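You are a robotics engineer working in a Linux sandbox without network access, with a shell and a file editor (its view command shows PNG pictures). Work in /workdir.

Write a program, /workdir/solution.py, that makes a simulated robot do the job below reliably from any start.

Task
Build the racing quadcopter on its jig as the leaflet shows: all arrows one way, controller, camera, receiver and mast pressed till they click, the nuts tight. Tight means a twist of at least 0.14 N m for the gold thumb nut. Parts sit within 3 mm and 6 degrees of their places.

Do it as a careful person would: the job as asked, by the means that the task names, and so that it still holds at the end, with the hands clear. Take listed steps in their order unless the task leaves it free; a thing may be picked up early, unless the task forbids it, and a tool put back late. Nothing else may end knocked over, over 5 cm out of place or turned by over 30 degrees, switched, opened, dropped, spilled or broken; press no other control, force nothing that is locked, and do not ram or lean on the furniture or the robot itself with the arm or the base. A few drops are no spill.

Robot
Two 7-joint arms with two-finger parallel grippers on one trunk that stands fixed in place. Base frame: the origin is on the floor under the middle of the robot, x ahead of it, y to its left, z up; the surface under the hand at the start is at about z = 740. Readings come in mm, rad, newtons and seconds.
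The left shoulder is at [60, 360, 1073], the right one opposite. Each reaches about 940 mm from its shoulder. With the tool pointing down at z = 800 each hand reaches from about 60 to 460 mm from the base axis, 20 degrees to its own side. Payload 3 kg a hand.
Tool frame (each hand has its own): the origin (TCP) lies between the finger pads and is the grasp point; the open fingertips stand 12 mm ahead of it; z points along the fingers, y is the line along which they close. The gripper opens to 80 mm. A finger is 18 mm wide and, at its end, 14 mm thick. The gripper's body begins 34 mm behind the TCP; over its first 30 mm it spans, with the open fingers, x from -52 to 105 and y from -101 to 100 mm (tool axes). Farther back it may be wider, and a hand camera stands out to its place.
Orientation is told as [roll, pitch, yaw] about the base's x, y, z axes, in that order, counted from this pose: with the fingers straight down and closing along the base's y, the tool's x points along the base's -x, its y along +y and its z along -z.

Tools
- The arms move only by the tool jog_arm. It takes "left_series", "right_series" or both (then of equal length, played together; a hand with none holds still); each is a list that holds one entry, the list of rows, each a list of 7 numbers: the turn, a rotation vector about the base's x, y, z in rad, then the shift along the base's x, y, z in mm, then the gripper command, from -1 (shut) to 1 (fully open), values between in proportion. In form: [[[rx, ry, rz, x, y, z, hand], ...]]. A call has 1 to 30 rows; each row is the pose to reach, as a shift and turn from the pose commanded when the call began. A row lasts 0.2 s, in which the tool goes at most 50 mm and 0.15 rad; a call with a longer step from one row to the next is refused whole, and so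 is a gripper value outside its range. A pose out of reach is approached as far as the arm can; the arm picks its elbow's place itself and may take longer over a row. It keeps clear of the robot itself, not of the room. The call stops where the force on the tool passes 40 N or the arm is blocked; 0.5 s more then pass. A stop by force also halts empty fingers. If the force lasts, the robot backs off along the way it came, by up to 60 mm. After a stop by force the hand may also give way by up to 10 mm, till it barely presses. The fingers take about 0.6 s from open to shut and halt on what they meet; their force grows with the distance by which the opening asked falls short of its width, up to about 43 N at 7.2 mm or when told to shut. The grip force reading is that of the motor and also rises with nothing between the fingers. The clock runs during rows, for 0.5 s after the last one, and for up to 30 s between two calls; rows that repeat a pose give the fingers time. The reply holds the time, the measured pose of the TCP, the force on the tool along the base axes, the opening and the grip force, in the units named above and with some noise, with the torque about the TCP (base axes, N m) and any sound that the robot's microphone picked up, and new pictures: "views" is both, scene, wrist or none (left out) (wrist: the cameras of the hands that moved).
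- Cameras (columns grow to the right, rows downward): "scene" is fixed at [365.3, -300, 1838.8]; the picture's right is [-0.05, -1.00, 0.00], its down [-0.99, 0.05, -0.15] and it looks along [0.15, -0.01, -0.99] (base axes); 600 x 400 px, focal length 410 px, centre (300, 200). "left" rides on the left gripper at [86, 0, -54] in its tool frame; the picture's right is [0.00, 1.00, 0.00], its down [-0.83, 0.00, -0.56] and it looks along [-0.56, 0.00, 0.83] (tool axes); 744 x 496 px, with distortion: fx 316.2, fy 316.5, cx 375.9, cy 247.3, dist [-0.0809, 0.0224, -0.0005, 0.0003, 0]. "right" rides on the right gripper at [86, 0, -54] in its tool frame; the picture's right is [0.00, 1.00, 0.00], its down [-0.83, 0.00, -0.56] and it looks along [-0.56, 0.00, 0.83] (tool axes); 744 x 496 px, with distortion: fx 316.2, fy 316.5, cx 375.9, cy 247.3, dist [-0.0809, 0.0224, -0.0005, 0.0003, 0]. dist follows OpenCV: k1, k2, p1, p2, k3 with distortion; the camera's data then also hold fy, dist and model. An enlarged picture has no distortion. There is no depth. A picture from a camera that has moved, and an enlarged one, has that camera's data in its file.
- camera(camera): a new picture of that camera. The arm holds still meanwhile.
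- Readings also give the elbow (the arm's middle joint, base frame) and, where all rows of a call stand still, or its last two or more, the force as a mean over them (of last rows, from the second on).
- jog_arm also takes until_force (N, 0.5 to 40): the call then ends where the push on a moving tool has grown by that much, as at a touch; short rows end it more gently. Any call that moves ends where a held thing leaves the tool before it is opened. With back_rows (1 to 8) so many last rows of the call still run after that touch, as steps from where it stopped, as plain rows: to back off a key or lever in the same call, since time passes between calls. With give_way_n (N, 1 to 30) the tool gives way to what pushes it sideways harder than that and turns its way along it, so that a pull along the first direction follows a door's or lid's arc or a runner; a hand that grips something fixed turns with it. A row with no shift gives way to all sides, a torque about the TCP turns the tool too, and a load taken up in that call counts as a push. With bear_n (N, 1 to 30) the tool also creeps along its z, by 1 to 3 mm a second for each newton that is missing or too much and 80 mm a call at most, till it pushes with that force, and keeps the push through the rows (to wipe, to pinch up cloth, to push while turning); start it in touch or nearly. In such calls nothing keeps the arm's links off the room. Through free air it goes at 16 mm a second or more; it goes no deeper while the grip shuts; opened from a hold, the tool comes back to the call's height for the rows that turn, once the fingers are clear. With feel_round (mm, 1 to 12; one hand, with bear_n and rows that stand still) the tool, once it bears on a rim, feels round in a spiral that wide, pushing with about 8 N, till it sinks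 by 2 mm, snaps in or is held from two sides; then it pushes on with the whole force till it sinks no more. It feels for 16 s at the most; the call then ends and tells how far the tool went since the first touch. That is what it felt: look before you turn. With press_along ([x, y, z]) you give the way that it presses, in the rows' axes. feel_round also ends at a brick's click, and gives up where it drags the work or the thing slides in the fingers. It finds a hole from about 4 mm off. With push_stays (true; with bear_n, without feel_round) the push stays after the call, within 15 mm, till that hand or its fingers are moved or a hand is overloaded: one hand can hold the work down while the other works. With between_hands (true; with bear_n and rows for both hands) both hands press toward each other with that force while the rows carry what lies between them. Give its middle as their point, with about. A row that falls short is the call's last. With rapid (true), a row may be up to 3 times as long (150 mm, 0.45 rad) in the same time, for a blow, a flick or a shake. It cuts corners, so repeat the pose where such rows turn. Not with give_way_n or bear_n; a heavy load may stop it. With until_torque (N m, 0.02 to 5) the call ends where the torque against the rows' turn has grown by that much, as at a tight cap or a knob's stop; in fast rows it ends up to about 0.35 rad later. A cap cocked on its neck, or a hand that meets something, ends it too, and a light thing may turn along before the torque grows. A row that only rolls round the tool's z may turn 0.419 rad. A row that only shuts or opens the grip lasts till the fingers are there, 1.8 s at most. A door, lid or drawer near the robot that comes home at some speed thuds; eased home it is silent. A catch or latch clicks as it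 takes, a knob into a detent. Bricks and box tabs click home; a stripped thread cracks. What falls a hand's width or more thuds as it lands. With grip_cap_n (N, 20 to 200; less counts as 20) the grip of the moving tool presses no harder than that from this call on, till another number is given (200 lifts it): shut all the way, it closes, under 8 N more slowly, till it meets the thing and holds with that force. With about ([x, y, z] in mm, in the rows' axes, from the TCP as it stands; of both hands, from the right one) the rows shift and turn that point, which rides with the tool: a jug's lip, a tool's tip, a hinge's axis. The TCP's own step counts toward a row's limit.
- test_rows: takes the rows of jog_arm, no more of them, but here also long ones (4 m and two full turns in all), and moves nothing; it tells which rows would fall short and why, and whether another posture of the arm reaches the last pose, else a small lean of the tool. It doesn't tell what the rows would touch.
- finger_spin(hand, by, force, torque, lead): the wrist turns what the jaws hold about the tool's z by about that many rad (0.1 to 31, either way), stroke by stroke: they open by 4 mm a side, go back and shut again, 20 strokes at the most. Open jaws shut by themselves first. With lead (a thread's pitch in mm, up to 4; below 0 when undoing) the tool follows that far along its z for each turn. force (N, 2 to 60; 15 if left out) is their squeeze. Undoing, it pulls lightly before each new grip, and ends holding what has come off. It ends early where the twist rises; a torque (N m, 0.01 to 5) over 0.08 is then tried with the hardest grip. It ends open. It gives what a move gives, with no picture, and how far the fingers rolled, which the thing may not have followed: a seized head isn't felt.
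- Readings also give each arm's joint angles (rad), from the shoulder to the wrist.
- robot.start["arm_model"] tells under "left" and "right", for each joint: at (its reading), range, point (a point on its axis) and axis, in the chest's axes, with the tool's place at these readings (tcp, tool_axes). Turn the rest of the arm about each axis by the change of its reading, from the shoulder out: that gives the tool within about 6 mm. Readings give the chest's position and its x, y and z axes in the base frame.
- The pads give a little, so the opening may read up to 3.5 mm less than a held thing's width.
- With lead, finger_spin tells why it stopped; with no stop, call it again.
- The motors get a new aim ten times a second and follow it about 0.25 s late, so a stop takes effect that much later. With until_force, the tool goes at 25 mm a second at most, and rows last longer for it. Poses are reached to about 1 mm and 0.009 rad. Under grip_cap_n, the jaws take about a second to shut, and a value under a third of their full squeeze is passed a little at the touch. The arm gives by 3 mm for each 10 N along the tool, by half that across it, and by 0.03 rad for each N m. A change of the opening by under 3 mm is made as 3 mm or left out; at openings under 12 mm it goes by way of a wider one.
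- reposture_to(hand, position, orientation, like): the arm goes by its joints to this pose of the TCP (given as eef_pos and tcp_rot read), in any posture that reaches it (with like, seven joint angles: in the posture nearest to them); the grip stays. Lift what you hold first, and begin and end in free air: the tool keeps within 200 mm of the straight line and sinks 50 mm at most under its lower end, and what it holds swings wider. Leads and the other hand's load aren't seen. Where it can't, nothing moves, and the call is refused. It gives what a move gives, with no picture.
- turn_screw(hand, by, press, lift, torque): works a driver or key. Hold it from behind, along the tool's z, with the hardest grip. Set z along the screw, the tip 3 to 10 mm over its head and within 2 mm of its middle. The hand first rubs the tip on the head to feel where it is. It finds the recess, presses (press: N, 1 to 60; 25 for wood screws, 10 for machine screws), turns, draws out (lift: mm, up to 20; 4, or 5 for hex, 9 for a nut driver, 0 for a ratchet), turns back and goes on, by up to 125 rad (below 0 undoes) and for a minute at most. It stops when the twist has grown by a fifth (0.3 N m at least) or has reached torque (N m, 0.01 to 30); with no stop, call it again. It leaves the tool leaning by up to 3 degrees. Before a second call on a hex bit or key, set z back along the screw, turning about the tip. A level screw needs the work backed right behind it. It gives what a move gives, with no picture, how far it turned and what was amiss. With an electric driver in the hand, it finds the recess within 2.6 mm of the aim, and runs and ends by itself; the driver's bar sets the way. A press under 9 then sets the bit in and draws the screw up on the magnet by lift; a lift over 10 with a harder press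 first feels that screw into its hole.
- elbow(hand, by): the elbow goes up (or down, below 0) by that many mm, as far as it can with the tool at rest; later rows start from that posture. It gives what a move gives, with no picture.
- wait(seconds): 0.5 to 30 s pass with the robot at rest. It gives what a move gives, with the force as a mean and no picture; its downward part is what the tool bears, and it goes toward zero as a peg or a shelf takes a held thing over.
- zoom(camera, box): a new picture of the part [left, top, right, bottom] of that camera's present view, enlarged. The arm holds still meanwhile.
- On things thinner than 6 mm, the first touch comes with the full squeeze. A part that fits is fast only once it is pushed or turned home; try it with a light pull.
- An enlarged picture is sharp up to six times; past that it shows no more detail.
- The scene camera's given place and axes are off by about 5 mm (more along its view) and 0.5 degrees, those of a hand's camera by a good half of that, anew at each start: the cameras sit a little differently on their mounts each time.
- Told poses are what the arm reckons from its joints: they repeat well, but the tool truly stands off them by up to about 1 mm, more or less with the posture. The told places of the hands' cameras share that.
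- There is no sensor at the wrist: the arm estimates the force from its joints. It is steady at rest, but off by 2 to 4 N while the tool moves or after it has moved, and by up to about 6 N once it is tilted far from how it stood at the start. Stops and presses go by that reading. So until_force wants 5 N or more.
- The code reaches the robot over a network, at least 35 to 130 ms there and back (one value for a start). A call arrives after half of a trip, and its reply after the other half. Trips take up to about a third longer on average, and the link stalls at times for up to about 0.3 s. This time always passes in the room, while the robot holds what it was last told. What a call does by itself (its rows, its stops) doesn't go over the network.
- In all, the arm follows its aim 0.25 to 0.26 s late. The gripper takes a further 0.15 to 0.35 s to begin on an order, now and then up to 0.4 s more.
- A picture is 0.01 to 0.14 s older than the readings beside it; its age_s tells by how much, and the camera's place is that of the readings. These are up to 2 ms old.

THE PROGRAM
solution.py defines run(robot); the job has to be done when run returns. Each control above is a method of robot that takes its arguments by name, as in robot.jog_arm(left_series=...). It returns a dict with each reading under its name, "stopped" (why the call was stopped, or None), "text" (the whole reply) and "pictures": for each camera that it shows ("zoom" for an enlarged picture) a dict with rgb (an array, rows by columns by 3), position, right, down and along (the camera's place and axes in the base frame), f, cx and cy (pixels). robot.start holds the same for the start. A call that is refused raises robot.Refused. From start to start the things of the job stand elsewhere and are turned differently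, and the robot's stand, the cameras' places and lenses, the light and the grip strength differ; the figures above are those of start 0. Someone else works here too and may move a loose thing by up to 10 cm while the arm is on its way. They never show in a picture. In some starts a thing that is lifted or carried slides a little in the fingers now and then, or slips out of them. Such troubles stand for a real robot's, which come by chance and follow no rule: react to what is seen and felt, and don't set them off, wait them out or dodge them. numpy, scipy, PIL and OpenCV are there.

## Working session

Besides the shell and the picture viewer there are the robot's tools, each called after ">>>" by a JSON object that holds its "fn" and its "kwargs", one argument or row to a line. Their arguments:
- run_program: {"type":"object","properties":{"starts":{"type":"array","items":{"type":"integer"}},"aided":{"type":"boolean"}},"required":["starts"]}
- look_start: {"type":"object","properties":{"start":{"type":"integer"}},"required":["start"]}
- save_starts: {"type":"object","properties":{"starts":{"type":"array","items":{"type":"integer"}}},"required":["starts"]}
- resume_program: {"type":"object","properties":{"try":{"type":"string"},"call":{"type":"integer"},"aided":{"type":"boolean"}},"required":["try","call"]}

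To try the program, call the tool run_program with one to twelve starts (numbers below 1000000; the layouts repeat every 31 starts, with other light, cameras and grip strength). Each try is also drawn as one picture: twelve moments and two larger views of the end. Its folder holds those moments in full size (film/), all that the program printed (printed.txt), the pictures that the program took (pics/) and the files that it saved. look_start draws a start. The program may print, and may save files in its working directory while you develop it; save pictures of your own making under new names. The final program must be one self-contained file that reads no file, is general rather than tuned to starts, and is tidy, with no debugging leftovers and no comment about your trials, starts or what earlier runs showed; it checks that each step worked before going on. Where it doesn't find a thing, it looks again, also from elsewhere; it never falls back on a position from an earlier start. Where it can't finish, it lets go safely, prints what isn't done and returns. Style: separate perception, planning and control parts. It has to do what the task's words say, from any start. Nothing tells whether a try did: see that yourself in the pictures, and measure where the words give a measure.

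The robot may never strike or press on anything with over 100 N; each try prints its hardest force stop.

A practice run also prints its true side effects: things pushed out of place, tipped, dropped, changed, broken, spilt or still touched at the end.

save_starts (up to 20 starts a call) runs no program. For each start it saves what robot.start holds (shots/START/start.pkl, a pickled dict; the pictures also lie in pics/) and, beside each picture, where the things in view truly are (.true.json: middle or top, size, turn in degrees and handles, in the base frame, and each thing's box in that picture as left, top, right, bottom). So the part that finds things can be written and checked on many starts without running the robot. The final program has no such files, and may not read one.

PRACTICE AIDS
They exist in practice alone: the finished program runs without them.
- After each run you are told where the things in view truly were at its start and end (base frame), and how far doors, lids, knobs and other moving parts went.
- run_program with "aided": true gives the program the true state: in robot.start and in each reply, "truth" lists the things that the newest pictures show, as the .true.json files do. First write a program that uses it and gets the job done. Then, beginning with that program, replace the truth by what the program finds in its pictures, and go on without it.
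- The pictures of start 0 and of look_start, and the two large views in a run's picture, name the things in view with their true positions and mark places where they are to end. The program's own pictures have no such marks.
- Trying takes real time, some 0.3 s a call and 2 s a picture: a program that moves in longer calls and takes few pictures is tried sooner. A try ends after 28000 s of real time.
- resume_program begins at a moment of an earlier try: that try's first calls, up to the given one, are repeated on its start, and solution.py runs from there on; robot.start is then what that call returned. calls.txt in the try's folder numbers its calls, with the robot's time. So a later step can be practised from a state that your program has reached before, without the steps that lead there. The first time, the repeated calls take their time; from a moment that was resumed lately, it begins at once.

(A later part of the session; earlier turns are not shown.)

```bash
cd /workdir && cat src/a_geometry.py src/b_models.py
```

```text
import contextlib
import copy
import functools
import itertools
import math
from collections import Counter, namedtuple

import cv2
import numpy as np
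from scipy.ndimage import distance_transform_edt
from scipy.sparse.csgraph import dijkstra
from scipy.spatial import ConvexHull
from scipy.spatial.transform import Rotation

# =====================================================================================
# Geometry (mm and rad; a pose is a 4 x 4 matrix)
# =====================================================================================

DEG = np.pi / 180
UP = np.array([0.0, 0.0, 1.0])


def shift(x=0.0, y=0.0, z=0.0):
    pose = np.eye(4)
    pose[:3, 3] = x, y, z
    return pose


def turn(x=0.0, y=0.0, z=0.0):
    """The pose of a rotation vector."""
    pose = np.eye(4)
    pose[:3, :3] = cv2.Rodrigues(np.array([x, y, z], float))[0]
    return pose


def motion(step):
    """The pose of six numbers: a shift, then a rotation vector."""
    pose = turn(*step[3:6])
    pose[:3, 3] = step[:3]
    return pose


def flat(x, y, z, yaw):
    return motion([x, y, z, 0, 0, yaw])


def inverse(pose):
    back = np.eye(4)
    back[:3, :3] = pose[:3, :3].T
    back[:3, 3] = -pose[:3, :3].T @ pose[:3, 3]
    return back


def apply(pose, points):
    return np.asarray(points, float) @ pose[:3, :3].T + pose[:3, 3]


def placed(poses, points):
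    """The points in each of many poses."""
    return (poses[:, :3, :3] @ points.T + poses[:, :3, 3:]).transpose(0, 2, 1)


def raised(pose, height):
    return shift(z=height) @ pose


def moved(pose, step):
    """The pose shifted, and turned about its own origin, along the base's axes."""
    result = turn(*step[3:6]) @ pose
    result[:3, 3] = pose[:3, 3] + step[:3]
    return result


def step_between(start, end):
    """The step for which moved(start, step) is end."""
    spin = Rotation.from_matrix(end[:3, :3] @ start[:3, :3].T).as_rotvec()
    return np.r_[end[:3, 3] - start[:3, 3], spin]


def yaw_of(pose):
    return np.arctan2(pose[1, 0], pose[0, 0])


def heading_of(tool):
    """How far a tool that points down is turned about the upright."""
    return np.arctan2(-tool[0, 1], tool[1, 1])


def tilt_of(pose):
    return np.arccos(np.clip(pose[2, 2], -1, 1))


def wrap(angle):
    return (angle + np.pi) % (2 * np.pi) - np.pi


def norm(vectors):
    vectors = np.asarray(vectors, float)
    return np.sqrt(np.einsum("...k,...k->...", vectors, vectors))


def unit(vectors):
    return vectors / (norm(vectors)[..., None] + 1e-12)


def cross(a, b):
    """The cross product; quicker than numpy's on small arrays."""
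    a, b = np.asarray(a).T, np.asarray(b).T
    return np.array([a[1] * b[2] - a[2] * b[1], a[2] * b[0] - a[0] * b[2], a[0] * b[1] - a[1] * b[0]]).T


def circle(x, y, radius, corners=None):
    angles = np.linspace(0, 2 * np.pi, corners or (24 if radius < 5.5 else 40), endpoint=False)
    return np.c_[x + radius * np.cos(angles), y + radius * np.sin(angles)]


def mirrored(half):
    """A closed outline from its half on the +y side."""
    return np.array(list(half) + [(x, -y) for x, y in half[::-1] if y != 0], float)


def at_height(outline, z):
    return np.c_[outline, np.full(len(outline), float(z))]


def prism(outline, low, high):
    return np.vstack([at_height(outline, low), at_height(outline, high)])


def box(x0, x1, y0, y1, z0, z1):
    return np.array(list(itertools.product((x0, x1), (y0, y1), (z0, z1))), float)


def lathe(x, y, *profile):
    """An upright round solid from its (radius, height) pairs."""
    corners = len(circle(0, 0, profile[0][0]))
    return np.vstack([at_height(circle(x, y, radius, corners), z) for radius, z in profile])


def cylinder(x, y, radius, low, high):
    return lathe(x, y, (radius, low), (radius, high))


def rod(start, end, radius):
    start, end = np.array(start, float), np.array(end, float)
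    way = unit(end - start)
    side = unit(np.cross(way, UP))
    ring = circle(0, 0, radius) @ np.array([side, np.cross(way, side)])
    return np.vstack([start + ring, end + ring])


def rounded_box(x0, x1, y0, y1, z0, z1, radius):
    ball = unit(np.array([p for p in itertools.product((0, 0.45, 1), repeat=3) if max(p) == 1]))
    inner = box(x0 + radius, x1 - radius, y0 + radius, y1 - radius, z0 + radius, z1 - radius)
    return np.vstack([corner + radius * ball * out for corner, out in zip(inner, box(-1, 1, -1, 1, -1, 1))])


class Solid:
    """A convex solid, as its bounding planes."""

    def __init__(self, corners):
        self.corners = corners
        self.hull = ConvexHull(corners)
        self.planes = np.unique(self.hull.equations.round(4), axis=0)
        self.middle = (corners.min(0) + corners.max(0)) / 2
        self.radius = norm(corners - self.middle).max()
        self.rims = corners
        if len(corners) <= 16:
            pairs = corners[np.array(list(itertools.combinations(range(len(corners)), 2)))]
            self.rims = np.vstack([corners] + [pairs[:, 0] + share * (pairs[:, 1] - pairs[:, 0]) for share in (0.3, 0.7)])

    def gaps(self, points):
        """A lower bound of each point's distance; below zero inside."""
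        return (points @ self.planes[:, :3].T + self.planes[:, 3]).max(1)

    def skin(self, spacing):
        """Points all over the solid's surface, about that far apart."""
        points = [self.corners]
        for a, b, c in self.corners[self.hull.simplices]:
            count = int(max(norm(a - b), norm(b - c), norm(c - a)) / spacing * 2) + 1
            u, v = np.array([(i, j) for i in range(count + 1) for j in range(count + 1 - i)]).T[..., None] / count
            points.append(a + u * (b - a) + v * (c - a))
        points = np.vstack(points)
        return points[np.unique(np.round(points / spacing), axis=0, return_index=True)[1]]

    def heights(self, pose, places):
        """How low and how high the solid, in that pose, reaches over each place; low is above high beside it."""
        normals = self.planes[:, :3] @ pose[:3, :3].T
        room = (normals @ pose[:3, 3] - self.planes[:, 3]) - places @ normals[:, :2].T
        rise = np.where(np.abs(normals[:, 2]) < 1e-4, 1e-4, normals[:, 2])
        return (room[:, rise < 0] / rise[rise < 0]).max(1), (room[:, rise > 0] / rise[rise > 0]).min(1)

    def hides(self, points, eye, grown):
        """Which points the solid, grown by that much, hides from the eye."""
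        rays = eye - points
        share = np.clip(((self.middle - points) * rays).sum(1) / (rays * rays).sum(1), 0, 1)
        hidden = norm(points + share[:, None] * rays - self.middle) < self.radius + max(grown, 0)
        if hidden.any():
            height = points[hidden] @ self.planes[:, :3].T + self.planes[:, 3] - grown
            slope = rays[hidden] @ self.planes[:, :3].T
            cut = -height / np.where(np.abs(slope) < 1e-9, 1e-9, slope)
            enter = np.where(slope <= -1e-9, cut, 0).max(1)
            leave = np.where(slope > -1e-9, cut, 1).min(1)
            hidden[hidden] = np.maximum(enter, 0) < leave
        return hidden


class Shape:
    """A rigid thing: convex solids, and outlines (holes, prints) that face up in its own frame.

    Both come as (colour, corners); the colour is None where it tells nothing.
    """

    def __init__(self, solids, marks=(), spacing=1.0):
        self.colours = [colour for colour, _ in solids]
        self.solids = [Solid(corners) for _, corners in solids]
        self.marks = list(marks)
        self.corners = np.vstack([corners for _, corners in list(solids) + self.marks])
        ends, sides, first = [], [], 0
        for solid in self.solids:
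            normals = solid.hull.equations[:, :3]
            for face, (triangle, others) in enumerate(zip(solid.hull.simplices, solid.hull.neighbors)):
                for k, other in enumerate(others):
                    if face < other and normals[face] @ normals[other] < 0.99999:
                        ends.append(first + np.delete(triangle, k))
                        sides.append((normals[face], normals[other]))
            first += len(solid.corners)
        for _, mark in marks:
            ends += [first + np.array([k, (k + 1) % len(mark)]) for k in range(len(mark))]
            sides += [(UP, UP)] * len(mark)
            first += len(mark)
        ends, sides = np.array(ends), np.array(sides)
        lengths = norm(self.corners[ends[:, 1]] - self.corners[ends[:, 0]])
        counts = np.maximum(1, np.round(lengths / spacing)).astype(int)
        edge = np.repeat(np.arange(len(ends)), counts)
        self.ends, self.sides, self.lengths = ends[edge], sides[edge], (lengths / counts)[edge]
        self.share = np.concatenate([(np.arange(n) + 0.5) / n for n in counts])[:, None]
        start, end = self.corners[self.ends[:, 0]], self.corners[self.ends[:, 1]]
        self.points, self.tangents = start + self.share * (end - start), unit(end - start)
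        bend = (self.sides[:, 0] * self.sides[:, 1]).sum(1)
        self.sharp = (bend < 0.5) | (bend == 1)
        self.middle = (self.corners.min(0) + self.corners.max(0)) / 2
        self.radius = norm(self.corners - self.middle).max()

    def hides(self, points, eye, grown=-0.05):
        hidden = np.zeros(len(points), bool)
        for solid in self.solids:
            hidden[~hidden] = solid.hides(points[~hidden], eye, grown)
        return hidden

    def edges_seen(self, eye, most):
        """Indices of up to so many edge points that show from the eye (given in the shape's frame)."""
        facing = np.einsum("nkj,nj->nk", self.sides, eye - self.points) > 0
        seen = np.flatnonzero((facing[:, 0] != facing[:, 1]) | (facing[:, 0] & self.sharp))
        run = np.cumsum(self.lengths[seen])
        seen = seen[np.unique(np.searchsorted(run, np.linspace(0, run[-1], most, endpoint=False)))]
        return seen[~self.hides(self.points[seen], eye)]

    def gaps(self, points):
        return np.min([solid.gaps(points) for solid in self.solids], axis=0)

    def relief(self, pose, pitch=1.0):
        """The shape from above, on a grid: its first cell, and each cell's top, solid (or -1) and that solid's foot."""
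        corners = apply(pose, self.corners)[:, :2] / pitch
        first = np.floor(corners.min(0)).astype(int) - 1
        size = np.ceil(corners.max(0)).astype(int) + 2 - first
        top, foot, owner = np.full(size, -np.inf, np.float32), np.zeros(size, np.float32), np.full(size, -1)
        for index, solid in enumerate(self.solids):
            span = apply(pose, solid.corners)[:, :2] / pitch - first
            cells = np.mgrid[tuple(slice(int(a), int(b) + 2) for a, b in zip(span.min(0), span.max(0)))].reshape(2, -1)
            low, high = solid.heights(pose, (cells.T + first) * pitch)
            above = (low <= high) & (high > top[tuple(cells)])
            cells = tuple(cells[:, above])
            top[cells], foot[cells], owner[cells] = high[above], low[above], index
        return first, top, owner, foot
# =====================================================================================
# The kit. A part's frame has its origin on the underside, x along the arrow and z up.
# =====================================================================================

def arrow(x, length, z):
    half = [(x - length / 2, 0.13 * length), (x, 0.13 * length), (x, 0.35 * length), (x + length / 2, 0)]
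    return at_height(mirrored(half), z)


def hole(x, y, radius, z):
    return None, at_height(circle(x, y, radius), z)


def pin(x, y, radius, low, high, bevel, run=None):
    return lathe(x, y, (radius, low), (radius, high - (run or bevel)), (radius - bevel, high))


def four(x, y):
    return [(x, y), (x, -y), (-x, y), (-x, -y)]


def block(half_x, half_y, bevel, low, high):
    half = [(-half_x, half_y - bevel), (bevel - half_x, half_y), (half_x - bevel, half_y), (half_x, half_y - bevel)]
    return prism(mirrored(half), low, high)


def motor_arm(colour):
    """The origin is at the hole for the stud, and the motor lies along x."""
    return Shape([(colour, prism(mirrored([(-21, 5), (-8, 8.5), (84, 7.1)]), 0, 5)),
                  (colour, cylinder(96, 0, 15.5, 0, 5)), (colour, rounded_box(34, 60, -5.8, 5.8, 3, 10, 1.2)),
                  ("black", box(60, 83, -3.9, 3.9, 4, 6.6)), (None, cylinder(96, 0, 12, 5, 10)),
                  ("black", pin(96, 0, 13.9, 10, 24, 0.8)), (None, pin(96, 0, 2.5, 24, 34, 0.5))],
                 [hole(0, 0, 2.7, 5), hole(-15, 0, 1.75, 5)] + [hole(96 + x, y, 2.55, 24) for x, y in circle(0, 0, 8.5, 6)])


STUDS = four(40, 22)
POSTS = four(15.25, 15.25)
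PLATE = prism(mirrored([(-75, 18), (-52, 29), (52, 29), (80, 14)]), 0, 3)
BOARD = mirrored([(-20.5, 16.5), (-19.33, 19.33), (-16.5, 20.5), (16.5, 20.5), (19.33, 19.33), (20.5, 16.5)])
STUD_HOLES = [hole(x, y, 2.8, 3) for x, y in STUDS]

SHAPES = {
    "jig": Shape(
        [("wood", box(-124.3, 124.3, -106.3, 106.3, 0, 6)), (None, box(-71.75, 74.65, -19.8, 19.8, 6, 17.6)),
         (None, pin(-63, 0, 4.9, 17.6, 24.9, 0.8)), (None, pin(65.9, 0, 3, 17.6, 24.9, 0.8))]
        + [(None, cylinder(x, y, 11.75, 6, 20.6)) for x, y in four(107.5, 89.6)],
        [("orange", arrow(99.8, 35.8, 6))], spacing=2),
    "rack": Shape(
        [("wood", box(-130, 130, -57.5, 57.5, 0, 5))]
        + [("wood", box(-130, 130, y - 4, y + 4, 5, 15)) for y in (-39.5, 39.5)], spacing=3),
    "peg strip": Shape(
        [("wood", box(-80, 80, -16, 16, 0, 5.5))] + [(None, cylinder(x, 0, 2.2, 5.5, 16)) for x in (-60, -20, 20, 60)],
        spacing=2),
    "leaflet": Shape(
        [("white", np.array([(x, y, z) for y in (-210, 210) for x, z in ((0, 0), (131, 266.5), (132, 266), (1, 0))])),
         (None, np.array([(x, y, z) for y in (-209, 209) for x, z in ((2, 0), (62, 120), (165, 0))]))], spacing=5),
    "bottom plate": Shape(
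        [("black", PLATE)] + [(None, pin(x, y, 2.5, 3, 52.4, 1, 1.2)) for x, y in STUDS]
        + [(None, pin(x, y, 1.4, 3, 7.6, 0.5)) for x, y in four(29.39, 11.39)],
        [("orange", arrow(0, 32.2, 3.15)), hole(-63, 0, 5.25, 3), hole(66, 0, 3.25, 3)]),
    "orange arm": motor_arm("orange"),
    "white arm": motor_arm("white"),
    "deck plate": Shape(
        [("grey", PLATE)] + [(None, pin(x, y, 1.5, 3, 22.4, 0.6, 1.2)) for x, y in POSTS]
        + [(None, pin(x, 0, radius, 3, 8, 0.6)) for x, radius in ((-64, 2.5), (-53.5, 1.5), (56, 2.5), (66.5, 1.5))],
        [("orange", arrow(31, 14.1, 3.1)), ("black", at_height(mirrored([(-11.5, 11.5), (11.5, 11.5)]), 3.2))]
        + STUD_HOLES),
    "power board": Shape(
        [("blue", prism(BOARD, 0, 9)), ("black", rod((-25, -9, 4.5), (-25, 9, 4.5), 4.35))],
        [("white", arrow(0, 20.1, 9)), ("black", at_height([(-9, -15), (9, -15), (9, -19), (-9, -19)], 9))]
        + [hole(x, y, 1.9, 9) for x, y in POSTS]),
    "controller": Shape(
        [("red", prism(BOARD, 4.3, 10)), ("black", prism(BOARD, 0, 4.3))],
        [("white", arrow(0, 20.1, 10))] + [hole(x, y, 1.9, 10) for x, y in POSTS]),
    "receiver": Shape(
        [("green", rounded_box(-10.9, 10.9, -9.4, 9.4, 6.4, 16, 1.4)), ("green", block(10.7, 9.2, 0.8, 0, 6.4))]
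        + [("black", rod((-10.9, 5.2 * side, 11.7), (-26.8, 10.9 * side, 15.4), 1.3)) for side in (1, -1)]),
    "camera": Shape(
        [("yellow", rounded_box(-11, 11, -9.5, 9.5, 5.5, 24, 2.1)), ("yellow", block(10.9, 9.4, 1.2, 0, 5.5)),
         ("black", apply(shift(0, 0, 14.5) @ turn(0, np.pi / 2, 0), pin(0, 0, 6.9, 11, 20, 1)))]),
    "standoff": Shape([("purple", cylinder(0, 0, 6, 0, 30))], [hole(0, 0, 2.9, 30)]),
    "top plate": Shape(
        [("black", PLATE), (None, pin(0, 0, 4, 3, 12.2, 1))], [("orange", arrow(64, 22.2, 3.1))] + STUD_HOLES),
    "nut": Shape([("yellow", cylinder(0, 0, 10.1, 2.1, 12)), (None, cylinder(0, 0, 7.2, 0, 2.1))], [hole(0, 0, 2.7, 12)]),
    "mast": Shape(
        [("white", lathe(0, 0, (19, 36), (19, 41), (18.6, 42.5), (17.5, 43.6), (16, 44))),
         ("black", cylinder(0, 0, 14, 0, 9.5)), ("black", cylinder(0, 0, 8.6, 9.5, 12.2)),
         ("black", cylinder(0, 0, 4, 12.2, 36))]),
}

ROUND = ("standoff", "nut", "mast")
SIDES = [(0, 1, 0), (0, -1, 0)]
FALLEN = {  # the directions, in a part's frame, that can point down when it does not stand upright
    "bottom plate": [(0, 0, 1), (0, 1, 0.09), (0, -1, 0.09)], "deck plate": [(0, 0.25, 1), (0, -0.25, 1)],
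    "top plate": [(0, 0.2, 1), (0, -0.2, 1)], "orange arm": [(-0.07, 1, 0.08), (-0.07, -1, 0.08)],
    "white arm": [(-0.07, 1, 0.08), (-0.07, -1, 0.08)], "power board": [(0, 0, 1), (1, 0, 0)] + SIDES,
    "controller": [(0, 0, 1), (1, 0, 0), (-1, 0, 0)] + SIDES, "receiver": SIDES + [(0, 0, 1), (1, 0, 0)],
    "camera": SIDES + [(0, 0, 1), (-1, 0, 0)], "standoff": [(0, 1, 0)], "nut": [(0, 0, 1), (0, 1, 0)],
    "mast": [(0, 1, -0.14), (0, 0, 1)]}


@functools.cache
def rests(kind):
    """The poses in which a thing can lie on a level top, its middle over the origin; upright comes first."""
    shape, poses = SHAPES[kind], []
    for down in unit(np.array([-UP] + FALLEN.get(kind, []), float)):
        axis = np.cross(down, -UP)
        pose = turn(*(unit(axis) if axis.any() else np.array([1.0, 0, 0])) * np.arccos(-down[2]))
        middle = apply(pose, shape.middle)
        poses.append(shift(-middle[0], -middle[1], -apply(pose, shape.corners)[:, 2].min()) @ pose)
    return poses


def rest_of(kind, pose):
    """The number of the rest that this pose is nearest to."""
    if kind in ROUND:
        return int(np.argmin([abs(rest[2, 2] - pose[2, 2]) for rest in rests(kind)]))
    return int(np.argmax([rest[2, :3] @ pose[2, :3] for rest in rests(kind)]))


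TOOL_DOWN = np.diag([-1.0, 1.0, -1.0, 1.0])
FULLY_OPEN = 80.0


def finger_solids(width):
    """The two fingers, that far apart, in the tool's frame: pads, tips and their slanted stems."""
    side = [(-8.55, -5.3), (8.55, -5.3), (8.55, 9.85), (6.2, 12), (-6.2, 12), (-8.55, 9.85)]
    stem = [(8.55, 8.1, -5.3), (8.55, 15.6, -5.3), (10.6, 25.05, -22.5), (10.6, 17.4, -22.5)]
    finger = [np.array([(x, y, z) for x, z in side for y in faces]) for faces in ((-0.1, 9.45), (9.45, 14.3))]
    finger.append(np.array([(sign * x, y, z) for sign in (1, -1) for x, y, z in stem]))
    return [apply(turn(z=angle) @ shift(y=width / 2), solid) for angle in (0, np.pi) for solid in finger]


def palm_solids(width):
    """The rest of the hand: the fingers' roots, the body, the box and the camera on it, and the flange."""
    roots = [apply(turn(z=angle) @ shift(y=width / 2), box(-10.6, 10.6, 11, 26, -34, -22.5)) for angle in (0, np.pi)]
    body = np.vstack([box(-21, 21, -101, 101, -36, -34), box(-32, 32, -104, 104, -100, -60)])
    return roots + [body, box(-53, -26, -16, 16, -84, -46), box(26, 106, -22, 22, -85, -58),
                    box(72, 106, -16, 16, -60, -43), cylinder(0, 0, 48, -160, -88)]


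@functools.lru_cache(maxsize=8)
def hand_shape(width):
    return Shape([(None, solid) for solid in finger_solids(width) + palm_solids(width)[:3]], spacing=50)


# A seat: where a part belongs in the jig's frame, how far above that its holes meet the pins, and how it is made fast.
Seat = namedtuple("Seat", "kind pose entry fastening", defaults=[None])
ARM_SEATS = [Seat("orange arm" if x > 0 else "white arm", flat(x, y, 21, np.arctan2(np.sign(y), np.sign(x))), 49.4)
             for x, y in STUDS]
SEATS = ([Seat("bottom plate", shift(z=18), 7)] + ARM_SEATS
         + [Seat("deck plate", shift(z=26), 44.4), Seat("power board", shift(z=30), 18.4),
            Seat("controller", shift(z=39.1), 9.3, "click"), Seat("receiver", shift(-59, 0, 29), 5, "click"),
            Seat("camera", shift(61, 0, 29), 5, "click")]
         + [Seat("standoff", shift(x, y, 29), 41.4) for x, y in STUDS] + [Seat("top plate", shift(z=59), 11.4)]
         + [Seat("nut", shift(x, y, 62), 8.4, "thread") for x, y in STUDS] + [Seat("mast", shift(z=62), 9.2, "click")])
KIT = Counter(seat.kind for seat in SEATS)

# A pinch: a point between two faces, the line across them (None if the part is round there), their distance,
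# how far past the point the fingertips should and must reach, and a cost. Those under 1 are firm enough for fitting.
# In a skew pinch the pads do not lie flat on faces, so the part may turn between them.
Pinch = namedtuple("Pinch", "point axis width sink least cost skew", defaults=[False])
ALONG, ACROSS = (1, 0, 0), (0, 1, 0)


def edge_pinches(*places):
    return [Pinch((x, 0, 1.5), ACROSS, 58, 4, 0.8, abs(x) / 40) for x in places]


ARM_PINCHES = [Pinch((x, 0, 2.5), ACROSS, width, 4, 1, cost) for x, width, cost in
               ((46, 15.4, 0), (30, 15.8, 0.5), (62, 14.9, 0.6))] + [Pinch((96, 0, 17), None, 27.8, 5, 2, 2)]
BOARD_PINCHES = [Pinch((0, 0, 5), ACROSS, 41, 4, 1, 0), Pinch((0, 0, 5), (0, 0, 1), 10, 5, 1, 2)] + [
    Pinch((0, 0, 5), (1, y, 0), 54.7, 4, 1, 3) for y in (1, -1)]
PINCHES = {
    "bottom plate": edge_pinches(0, 9, -9) + [Pinch((x, 0, 42), ACROSS, 49, 6, 2, 2) for x in (40, -40)]
    + [Pinch((x, y, 40), None, 5, 6, 3, 4) for x, y in STUDS],
    "deck plate": edge_pinches(0, 10, -10, 25, -25) + [Pinch((0, 0, 14), (1, y, 0), 46.1, 5, 2, 3) for y in (1, -1)]
    + [Pinch((0, y, 14), ALONG, 33.5, 5, 2, 2.5) for y in (15.25, -15.25)]
    + [Pinch((x, 0, 14), ACROSS, 33.5, 5, 2, 2.5) for x in (15.25, -15.25)],
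    "top plate": edge_pinches(0, 12, -12, 25, -25, 38, -38) + [Pinch((0, 0, 8), None, 8, 4, 2, 2.5)],
    "orange arm": ARM_PINCHES, "white arm": ARM_PINCHES,
    "power board": BOARD_PINCHES + [Pinch((-4.4, 0, 4.5), ALONG, 49.9, 4, 2, 1.5)],
    "controller": BOARD_PINCHES + [Pinch((0, 0, 5), ALONG, 41, 4, 1, 0.2)],
    "receiver": [Pinch((0, 0, 9), ACROSS, 18.8, 5, 2, 0), Pinch((0, 0, 8), (0, 0, 1), 16, 5, 2, 1)],
    "camera": [Pinch((0, 0, 14.5), ACROSS, 19, 5, 2, 0), Pinch((4.5, 0, 14.5), ALONG, 31, 8, 3, 1),
               Pinch((0, 0, 12), (0, 0, 1), 24, 6, 2, 1)],
    "standoff": [Pinch((0, 0, 24), None, 12, 5, 2.5, 0), Pinch((0, 0, 6), None, 12, 5, 2.5, 1),
                 Pinch((0, 0, 15), (0, 0, 1), 30, 5, 2.5, 1)],
    "nut": [Pinch((0, 0, 7), None, 20.2, 4.5, 2, 0), Pinch((0, 0, 6), (0, 0, 1), 12, 5, 2.5, 1)],
    "mast": [Pinch((0, 0, 38.5), None, 38, 6, 2.5, 0), Pinch((0, 0, 5), None, 28, 5, 2.5, 1.5),
             Pinch((0, 0, 22), (0, 0, 1), 44, 5, 2.5, 2)],
}
```

```bash
cd /workdir && cat src/c_world.py src/d_vision.py
```

```text
# =====================================================================================
# The world: what stands where, and how high the hand has to be to clear it
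# =====================================================================================

TIGHT, WIDE, ROOMY = 1.2, 4.0, 12.0  # sideways margins: for the fingers, for the rest of the hand, and on the way
Load = namedtuple("Load", "thing hold pinch")  # a part in the hand, its pose in the tool's frame, and where it is held


def looked_up(first, heights, places, pitch=1.0):
    """The heights of a grid with an empty border, at these places."""
    rows, columns = (np.clip(places[..., k] / pitch - first[k] + 0.5, 0, heights.shape[k] - 1).astype(np.intp)
                     for k in (0, 1))
    return heights[rows, columns]


class Thing:
    """Something on the table; doubt is how far off (mm) its pose may be."""

    def __init__(self, kind, pose, doubt):
        self.kind, self.shape, self.seat = kind, SHAPES[kind], None
        self.put(pose, doubt)

    def put(self, pose, doubt):
        self.pose, self.doubt, self.reliefs = pose, doubt, {}
        self.middle, corners = apply(pose, self.shape.middle), apply(pose, self.shape.corners)
        self.low, self.high = corners.min(0), corners.max(0)
        self.bounds = np.array([self.low - [doubt + 1, doubt + 1, 1e3], self.high + [doubt + 1, doubt + 1, 30]])

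    @property
    def body(self):
        return self.shape, self.pose

    def heights(self, places, margin):
        """How high the thing reaches within that margin of each place; 0 where it is farther off."""
        if not self.reliefs:
            first, top, _, _ = self.shape.relief(self.pose)
            self.reliefs[0] = first, np.maximum(top, 0)
        grow = round(margin + self.doubt) if margin else 0
        if grow not in self.reliefs:
            first, top = self.reliefs[0]
            disc = cv2.getStructuringElement(cv2.MORPH_ELLIPSE, (2 * grow + 1,) * 2)
            self.reliefs[grow] = first - grow, cv2.dilate(np.pad(top, grow), disc)
        return looked_up(*self.reliefs[grow], places)

    def reaches_over(self, other):
        return other.heights(apply(self.pose, part_points(self.kind)), 0).astype(bool).mean() > 0.05

    def lies_on(self, other):
        if (self.low[:2] > other.high[:2]).any() or (self.high[:2] < other.low[:2]).any():
            return False
        first, _, owner, foot = self.shape.relief(self.pose)
        below = other.heights(np.argwhere(owner >= 0) + first, 0)
        gaps = (foot[owner >= 0] - below)[below > 0]
        return len(gaps) > 8 and np.median(gaps) > -2.5


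class World:
    def __init__(self, level):
        self.level, self.things, self.walls, self.jig = level, [], [], None
        self.hints, self.misses, self.random = [], Counter(), np.random.default_rng(0)
        self.clutter = np.zeros(2), np.zeros((1, 1), np.float32), 1.0

    def loose(self, *kinds):
        return [thing for thing in self.things if thing.kind in (kinds or KIT) and not thing.seat]

    def fixed(self):
        return [thing for thing in self.things if thing.kind not in KIT or thing.seat]

    def others(self, *left_out):
        return [thing for thing in self.things if thing not in left_out]

    def missing(self, kind):
        return KIT[kind] - sum(thing.kind == kind for thing in self.things)

    def occupant(self, seat):
        return next((thing for thing in self.things if thing.seat is seat), None)

    def open_seats(self, *kinds):
        return [seat for seat in SEATS if seat.kind in (kinds or KIT) and not self.occupant(seat)]

    def finished_build(self):
        return [Thing(seat.kind, self.jig.pose @ seat.pose, 0.0) for seat in SEATS]

    def to_come(self, seat):
        """The parts that will be built in between now and this seat's turn."""
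        earlier = itertools.takewhile(lambda pair: pair[0] is not seat, zip(SEATS, self.finished_build))
        return [thing for other, thing in earlier if not self.occupant(other)]

    def heights(self, places, margin, things):
        """How high the table, the walls or these things reach within that margin of each place."""
        heights = np.full(places.shape[:-1], self.level, np.float32)
        low, high = places.min(-2), places.max(-2)
        bounds = np.array([thing.bounds for thing in things]).reshape(-1, 2, 3)[..., :places.shape[-1]]
        nears = ((bounds[:, 0] - margin < high[..., None, :]) & (bounds[:, 1] + margin > low[..., None, :])).all(-1).T
        for thing, near in itertools.compress(zip(things, nears), nears.any(tuple(range(1, nears.ndim)))):
            heights[near] = np.maximum(heights[near], thing.heights(places[..., :2][near], margin))
        for (x, y, _), distance in self.walls:
            if np.maximum(low[..., :2] * (x, y), high[..., :2] * (x, y)).sum(-1).max() > distance - margin:
                heights[x * places[..., 0] + y * places[..., 1] > distance - margin] = 1e4
        return heights

    def rise(self, points, margin, things):
        """How far each set of points has to go up to be over all that is within the margin; far below zero, a bound."""
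        return np.maximum((self.heights(points, margin, things) - points[..., 2]).max(-1), -30)

    def clutter_at(self, places):
        """How high something that is no known thing may reach at each place."""
        first, heights, pitch = self.clutter
        return self.level + looked_up(first, heights, places, pitch)


def skin_of(solids, spacing):
    """Points over the outside of these solids."""
    points = np.vstack([solid.skin(spacing) for solid in solids])
    return points[np.min([solid.gaps(points) for solid in solids], axis=0) > -1]


@functools.cache
def part_points(kind):
    return skin_of(SHAPES[kind].solids, 3.5)


PAD = box(-9, 9, 0, 14.3, -5.3, 12)
FINGER_POINTS = skin_of([Solid(corners) for corners in (PAD, finger_solids(0)[2], palm_solids(0)[0])], 2.6)
PALM_POINTS = skin_of([Solid(corners) for corners in palm_solids(0)[2:]], 8.0)
PALM_POINTS = PALM_POINTS[(PALM_POINTS[:, 2] > -99) | (norm(PALM_POINTS[:, :2]) > 45)]


def finger_points(width):
    one = FINGER_POINTS + [0, width / 2, 0]
    return np.vstack([one, one * [-1, -1, 1]])


def finger_rise(world, poses, width, things, margin=TIGHT):
    return world.rise(placed(poses, finger_points(width)), margin, things) + 0.3


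def palm_rise(world, poses, things, margin=WIDE):
    return world.rise(placed(poses, PALM_POINTS), margin, things) + 2.5


def hand_rise(world, poses, width, things, margin=TIGHT):
    return np.maximum(finger_rise(world, poses, width, things, margin), palm_rise(world, poses, things))
# =====================================================================================
# Perception, part 1: pictures, and fitting a shape's edges to them
# =====================================================================================

Fit = namedtuple("Fit", "pose score spread")


class View:
    """A picture with the pose of its camera (x right, y down, z ahead)."""

    def __init__(self, picture, camera, hiders=(), neutral=None):
        self.rgb = np.ascontiguousarray(picture["rgb"])
        self.focal = float(picture["f"]), float(picture.get("fy", picture["f"]))
        self.centre = float(picture["cx"]), float(picture["cy"])
        self.lens = [float(term) for term in picture.get("dist", np.zeros(5))]
        self.size = np.array(self.rgb.shape[1::-1])
        self.camera = camera
        self.hiders = list(hiders)
        self.neutral = neutral
        self.mask, self.cache = None, {}

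    @property
    def eye(self):
        return self.camera[:3, 3]

    def pixels(self, local):
        """Where points given in the camera's frame show."""
        depth = np.maximum(local[..., 2], 1e-3)
        x, y = local[..., 0] / depth, local[..., 1] / depth
        k1, k2, p1, p2, _ = self.lens
        if k1:
            r2 = np.minimum(x * x + y * y, 4)
            gain = 1 + r2 * (k1 + k2 * r2) + 2 * (p1 * y + p2 * x)
            x, y = x * gain + p2 * r2, y * gain + p1 * r2
        return np.stack([x * self.focal[0] + self.centre[0], y * self.focal[1] + self.centre[1]], -1)

    def project(self, points):
        return self.pixels((points - self.eye) @ self.camera[:3, :3])

    def cells(self, points):
        """The row and column at which each point shows, and whether it does; they are 0 where not."""
        pixels = self.project(points)
        columns = np.minimum(np.maximum(pixels[..., 0] + 0.5, 0), self.size[0] - 1).astype(np.intp)
        rows = np.minimum(np.maximum(pixels[..., 1] + 0.5, 0), self.size[1] - 1).astype(np.intp)
        return rows, columns, self.unhidden()[rows, columns]

    def sees(self, points):
        return self.cells(points)[2]

    def covered(self, bodies):
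        """The pixels that these (shape, pose) pairs cover, as ones."""
        mask = np.zeros(self.size[::-1], np.uint8)
        for shape, pose in bodies:
            for solid in shape.solids:
                local = apply(inverse(self.camera) @ pose, solid.rims)
                pixels = np.clip(self.pixels(local[local[:, 2] > 5]), -3000, 3000)
                if len(pixels) > 2:
                    cv2.fillConvexPoly(mask, cv2.convexHull(np.round(pixels).astype(np.int32)), 1)
        return mask

    def unhidden(self):
        """The pixels, short of the border, that nothing known to be in the way covers."""
        if self.mask is None:
            self.mask = cv2.dilate(self.covered(self.hiders), np.ones((5, 5), np.uint8), borderValue=1) == 0
        return self.mask

    def behind(self, bodies):
        """The same view with more things in the way."""
        other = copy.copy(self)
        other.hiders, other.mask = self.hiders + list(bodies), None
        return other

    def within(self, frame):
        """The same view, for poses that are given in that frame."""
        self.unhidden()
        other = copy.copy(self)
        other.camera = inverse(frame) @ self.camera
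        return other

    def on_level(self, pixels, z):
        """Where the rays through these pixels meet the height z."""
        matrix = np.array([[self.focal[0], 0, self.centre[0]], [0, self.focal[1], self.centre[1]], [0, 0, 1]])
        rays = cv2.undistortPoints(np.array(pixels, float).reshape(-1, 1, 2), matrix, np.array(self.lens))[:, 0]
        rays = at_height(rays, 1) @ self.camera[:3, :3].T
        return self.eye + rays * ((z - self.eye[2]) / np.minimum(rays[:, 2], -1e-3))[:, None]

    def scale(self, point):
        """Pixels to a millimetre at that point."""
        return self.focal[0] / max(apply(inverse(self.camera), point)[2], 20)

    def tones(self, blur):
        """The picture, smoothed, on a scale that gives edges in dark places their due."""
        if blur not in self.cache:
            smooth = cv2.GaussianBlur(self.rgb.astype(np.float32), (0, 0), blur)
            self.cache[blur] = np.sqrt((smooth + 4) / (self.rgb.mean() + 4)).astype(np.float32)
        return self.cache[blur]

    def edge_maps(self, reach):
        """For eight directions, how clear an edge lies within so many pixels, from 0 to 255."""
        key = ("edges", reach)
        if key not in self.cache:
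            tones = self.tones(1.0)
            across, down = (cv2.Sobel(tones, cv2.CV_32F, *way, scale=1 / 8) for way in ((1, 0), (0, 1)))
            xx, xy, yy = ((a * b).sum(2) for a, b in ((across, across), (across, down), (down, down)))
            strength = np.sqrt(xx + yy)
            ridge = np.maximum(strength - cv2.GaussianBlur(strength, (0, 0), 3.0) * 0.8, 0)
            clear = ridge / (ridge + 0.008)
            direction = np.arctan2(2 * xy, xx - yy)
            disc = cv2.getStructuringElement(cv2.MORPH_ELLIPSE, (2 * reach + 1,) * 2)
            maps = []
            for k in range(8):
                agree = np.clip(np.cos(direction - k * np.pi / 4) * 2.5 - 1.2, 0, 1)
                spread = cv2.dilate((clear * agree).astype(np.float32), disc)
                maps.append((255 * cv2.GaussianBlur(spread, (0, 0), 0.5 + 0.4 * reach)).astype(np.uint8))
            self.cache[key] = np.array(maps)
        return self.cache[key]

    def edge_offsets(self, pixels, normals, reach):
        """The likeliest edge across each pixel: its offset, strength, and whether it gets brighter."""
        span = int(np.ceil(1.5 * reach)) + 3
        steps = np.arange(-span, span + 1, dtype=np.float32)
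        line = pixels[:, None] + steps[None, :, None] * normals[:, None]
        side = normals[:, None, ::-1] * [1, -1]
        profile = sum(cv2.remap(self.tones(0.8), (line + k * side).astype(np.float32), None, cv2.INTER_LINEAR,
                                borderMode=cv2.BORDER_REPLICATE) for k in (-1.2, 0, 1.2)) / 3
        change = (profile[:, 2:] - profile[:, :-2]) / 2
        slope = norm(change)
        before, here, after = slope[:, :-2], slope[:, 1:-1], slope[:, 2:]
        peak = (here >= before) & (here > after)
        offset = steps[2:-2] + np.where(peak, (before - after) / np.minimum(2 * (before - 2 * here + after), -1e-9), 0)
        merit = peak * here / (here + 0.03) * np.exp(-0.5 * (offset / reach) ** 2)
        rows, best = np.arange(len(pixels)), merit.argmax(1)
        return offset[rows, best], (here * peak)[rows, best], np.sign(change[rows, best + 1].sum(1))


def outline(shape, pose, view, most):
    """The shape's edge points that show in the view: their indices, pixels and normals in the picture."""
    seen = shape.edges_seen(apply(inverse(pose), view.eye), most)
    seen = seen[view.sees(apply(pose, shape.points[seen]))]
    pixels = view.project(apply(pose, shape.points[seen]))
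    along = unit(view.project(apply(pose, shape.points[seen] + 0.1 * shape.tangents[seen])) - pixels)
    return seen, pixels, along[:, ::-1] * [1, -1]


def align(sights, spreads, reaches, most=500):
    """Finds the numbers that bring shapes' edges onto the edges in pictures.

    A sight is (shape, view, place), where place(numbers) is the shape's pose in the camera's frame.
    The numbers start at zero, and are expected to stay within their spreads. Each reach (mm) is one
    round of matching. Returns the numbers, the share of edge points that matched, and the covariance.
    """
    count = len(spreads)
    spreads = np.r_[spreads, 0.3]
    numbers = np.zeros(count + 1)
    for reach in reaches:
        matches = []
        for shape, view, place in sights:
            pose = view.camera @ place(numbers[:count])
            seen, pixels, normals = outline(shape, pose, view, most)
            if len(seen):
                window = float(np.clip(reach * view.scale(apply(pose, shape.middle)), 1.2, 25))
                offset, strength, polarity = view.edge_offsets(pixels, normals, window)
                matches.append((view, place, shape.points[seen], normals, (pixels * normals).sum(1) + offset,
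                                strength, polarity, np.full(len(seen), window)))
        if not matches:
            return numbers[:count], 0.0, np.diag(spreads[:count] ** 2)

        def misses(trial):
            return np.concatenate([(view.pixels(apply(place(trial[:count]), points)) * normals).sum(1)
                                   - found + trial[count] * polarity
                                   for view, place, points, normals, found, _, polarity, _ in matches])

        strength, window = (np.concatenate([match[k] for match in matches]) for k in (5, 7))
        trust = strength ** 2 / (strength ** 2 + 0.015 ** 2)
        miss = misses(numbers)
        slopes = np.stack([(misses(numbers + 1e-3 * step) - miss) * 1e3 for step in np.diag(spreads)], 1)
        change = np.zeros(count + 1)
        for tolerance in (1.0, 0.6, 0.4, 0.4):
            left = miss + slopes @ change
            weights = trust / (1 + (left / (tolerance * window)) ** 2) ** 2 / (0.8 + 0.2 * window) ** 2
            normal = slopes.T @ (slopes * weights[:, None]) + np.eye(count + 1)
            change = -np.linalg.solve(normal, slopes.T @ (weights * miss) + numbers / spreads)
        numbers = numbers + change * spreads
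    matched = float(np.mean(trust / (1 + ((miss + slopes @ change) / window) ** 4)))
    covariance = np.linalg.inv(normal) * np.outer(spreads, spreads)
    return numbers[:count], matched, covariance[:count, :count]


def refine(shape, pose, views, spreads, reaches=(1.5, 0.8, 0.4, 0.25, 0.25), most=500):
    """The pose near this one that fits best; spreads bound its shift and turn along the base's axes."""
    pivot = shift(*shape.middle)

    def changed(step):
        return moved(pose @ pivot, step) @ inverse(pivot)

    sights = [(shape, view, lambda step, back=inverse(view.camera): back @ changed(step)) for view in views]
    step, score, covariance = align(sights, np.array(spreads, float), reaches, most)
    return Fit(changed(step), score, np.sqrt(np.diag(covariance)))


def edge_scorer(shape, pose, views, most=160):
    """A function that tells how well the edges agree with the pictures, for each of many poses near this one."""
    middle, outlines = apply(pose, shape.middle), []
    for view in views:
        seen, _, normals = outline(shape, pose, view, most)
        outlines.append((view, shape.points[seen], np.round(np.arctan2(*normals.T[::-1]) * 8 / np.pi).astype(int) % 8))

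    def scores(poses, reach):
        total = np.zeros(len(poses))
        for view, points, direction in outlines:
            maps = view.edge_maps(int(np.clip(round(reach * view.scale(middle)), 1, 9)))
            rows, columns, _ = view.cells(placed(poses, points))
            total += maps[direction, rows, columns].sum(1)
        return total / 255 / max(sum(len(points) for _, points, _ in outlines), 25)

    return scores


def stepped(shape, pose, steps):
    """The poses after many steps, each a shift and a turn about the shape's middle."""
    middle = apply(pose, shape.middle)
    poses = np.tile(np.eye(4), (len(steps), 1, 1))
    spins = Rotation.from_rotvec(steps[:, 3:]).as_matrix()
    poses[:, :3, :3] = spins @ pose[:3, :3]
    poses[:, :3, 3] = spins @ (pose[:3, 3] - middle) + middle + steps[:, :3]
    return poses


def grid(*ranges):
    """All steps on a grid; each of six ranges is (extent, pitch), or 0 for none."""
    axes = [np.arange(-int(r[0] / r[1]), int(r[0] / r[1]) + 1) * r[1] if r else [0.0] for r in ranges]
    return np.array(list(itertools.product(*axes)))


def best_step(shape, pose, views, steps, reach):
    """The pose after the step that suits the pictures' edges best, and its score."""
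    poses, scorer = stepped(shape, pose, steps), edge_scorer(shape, pose, views)
    scores = np.concatenate([scorer(poses[first:first + 1000], reach) for first in range(0, len(poses), 1000)])
    return poses[scores.argmax()], scores.max()
```

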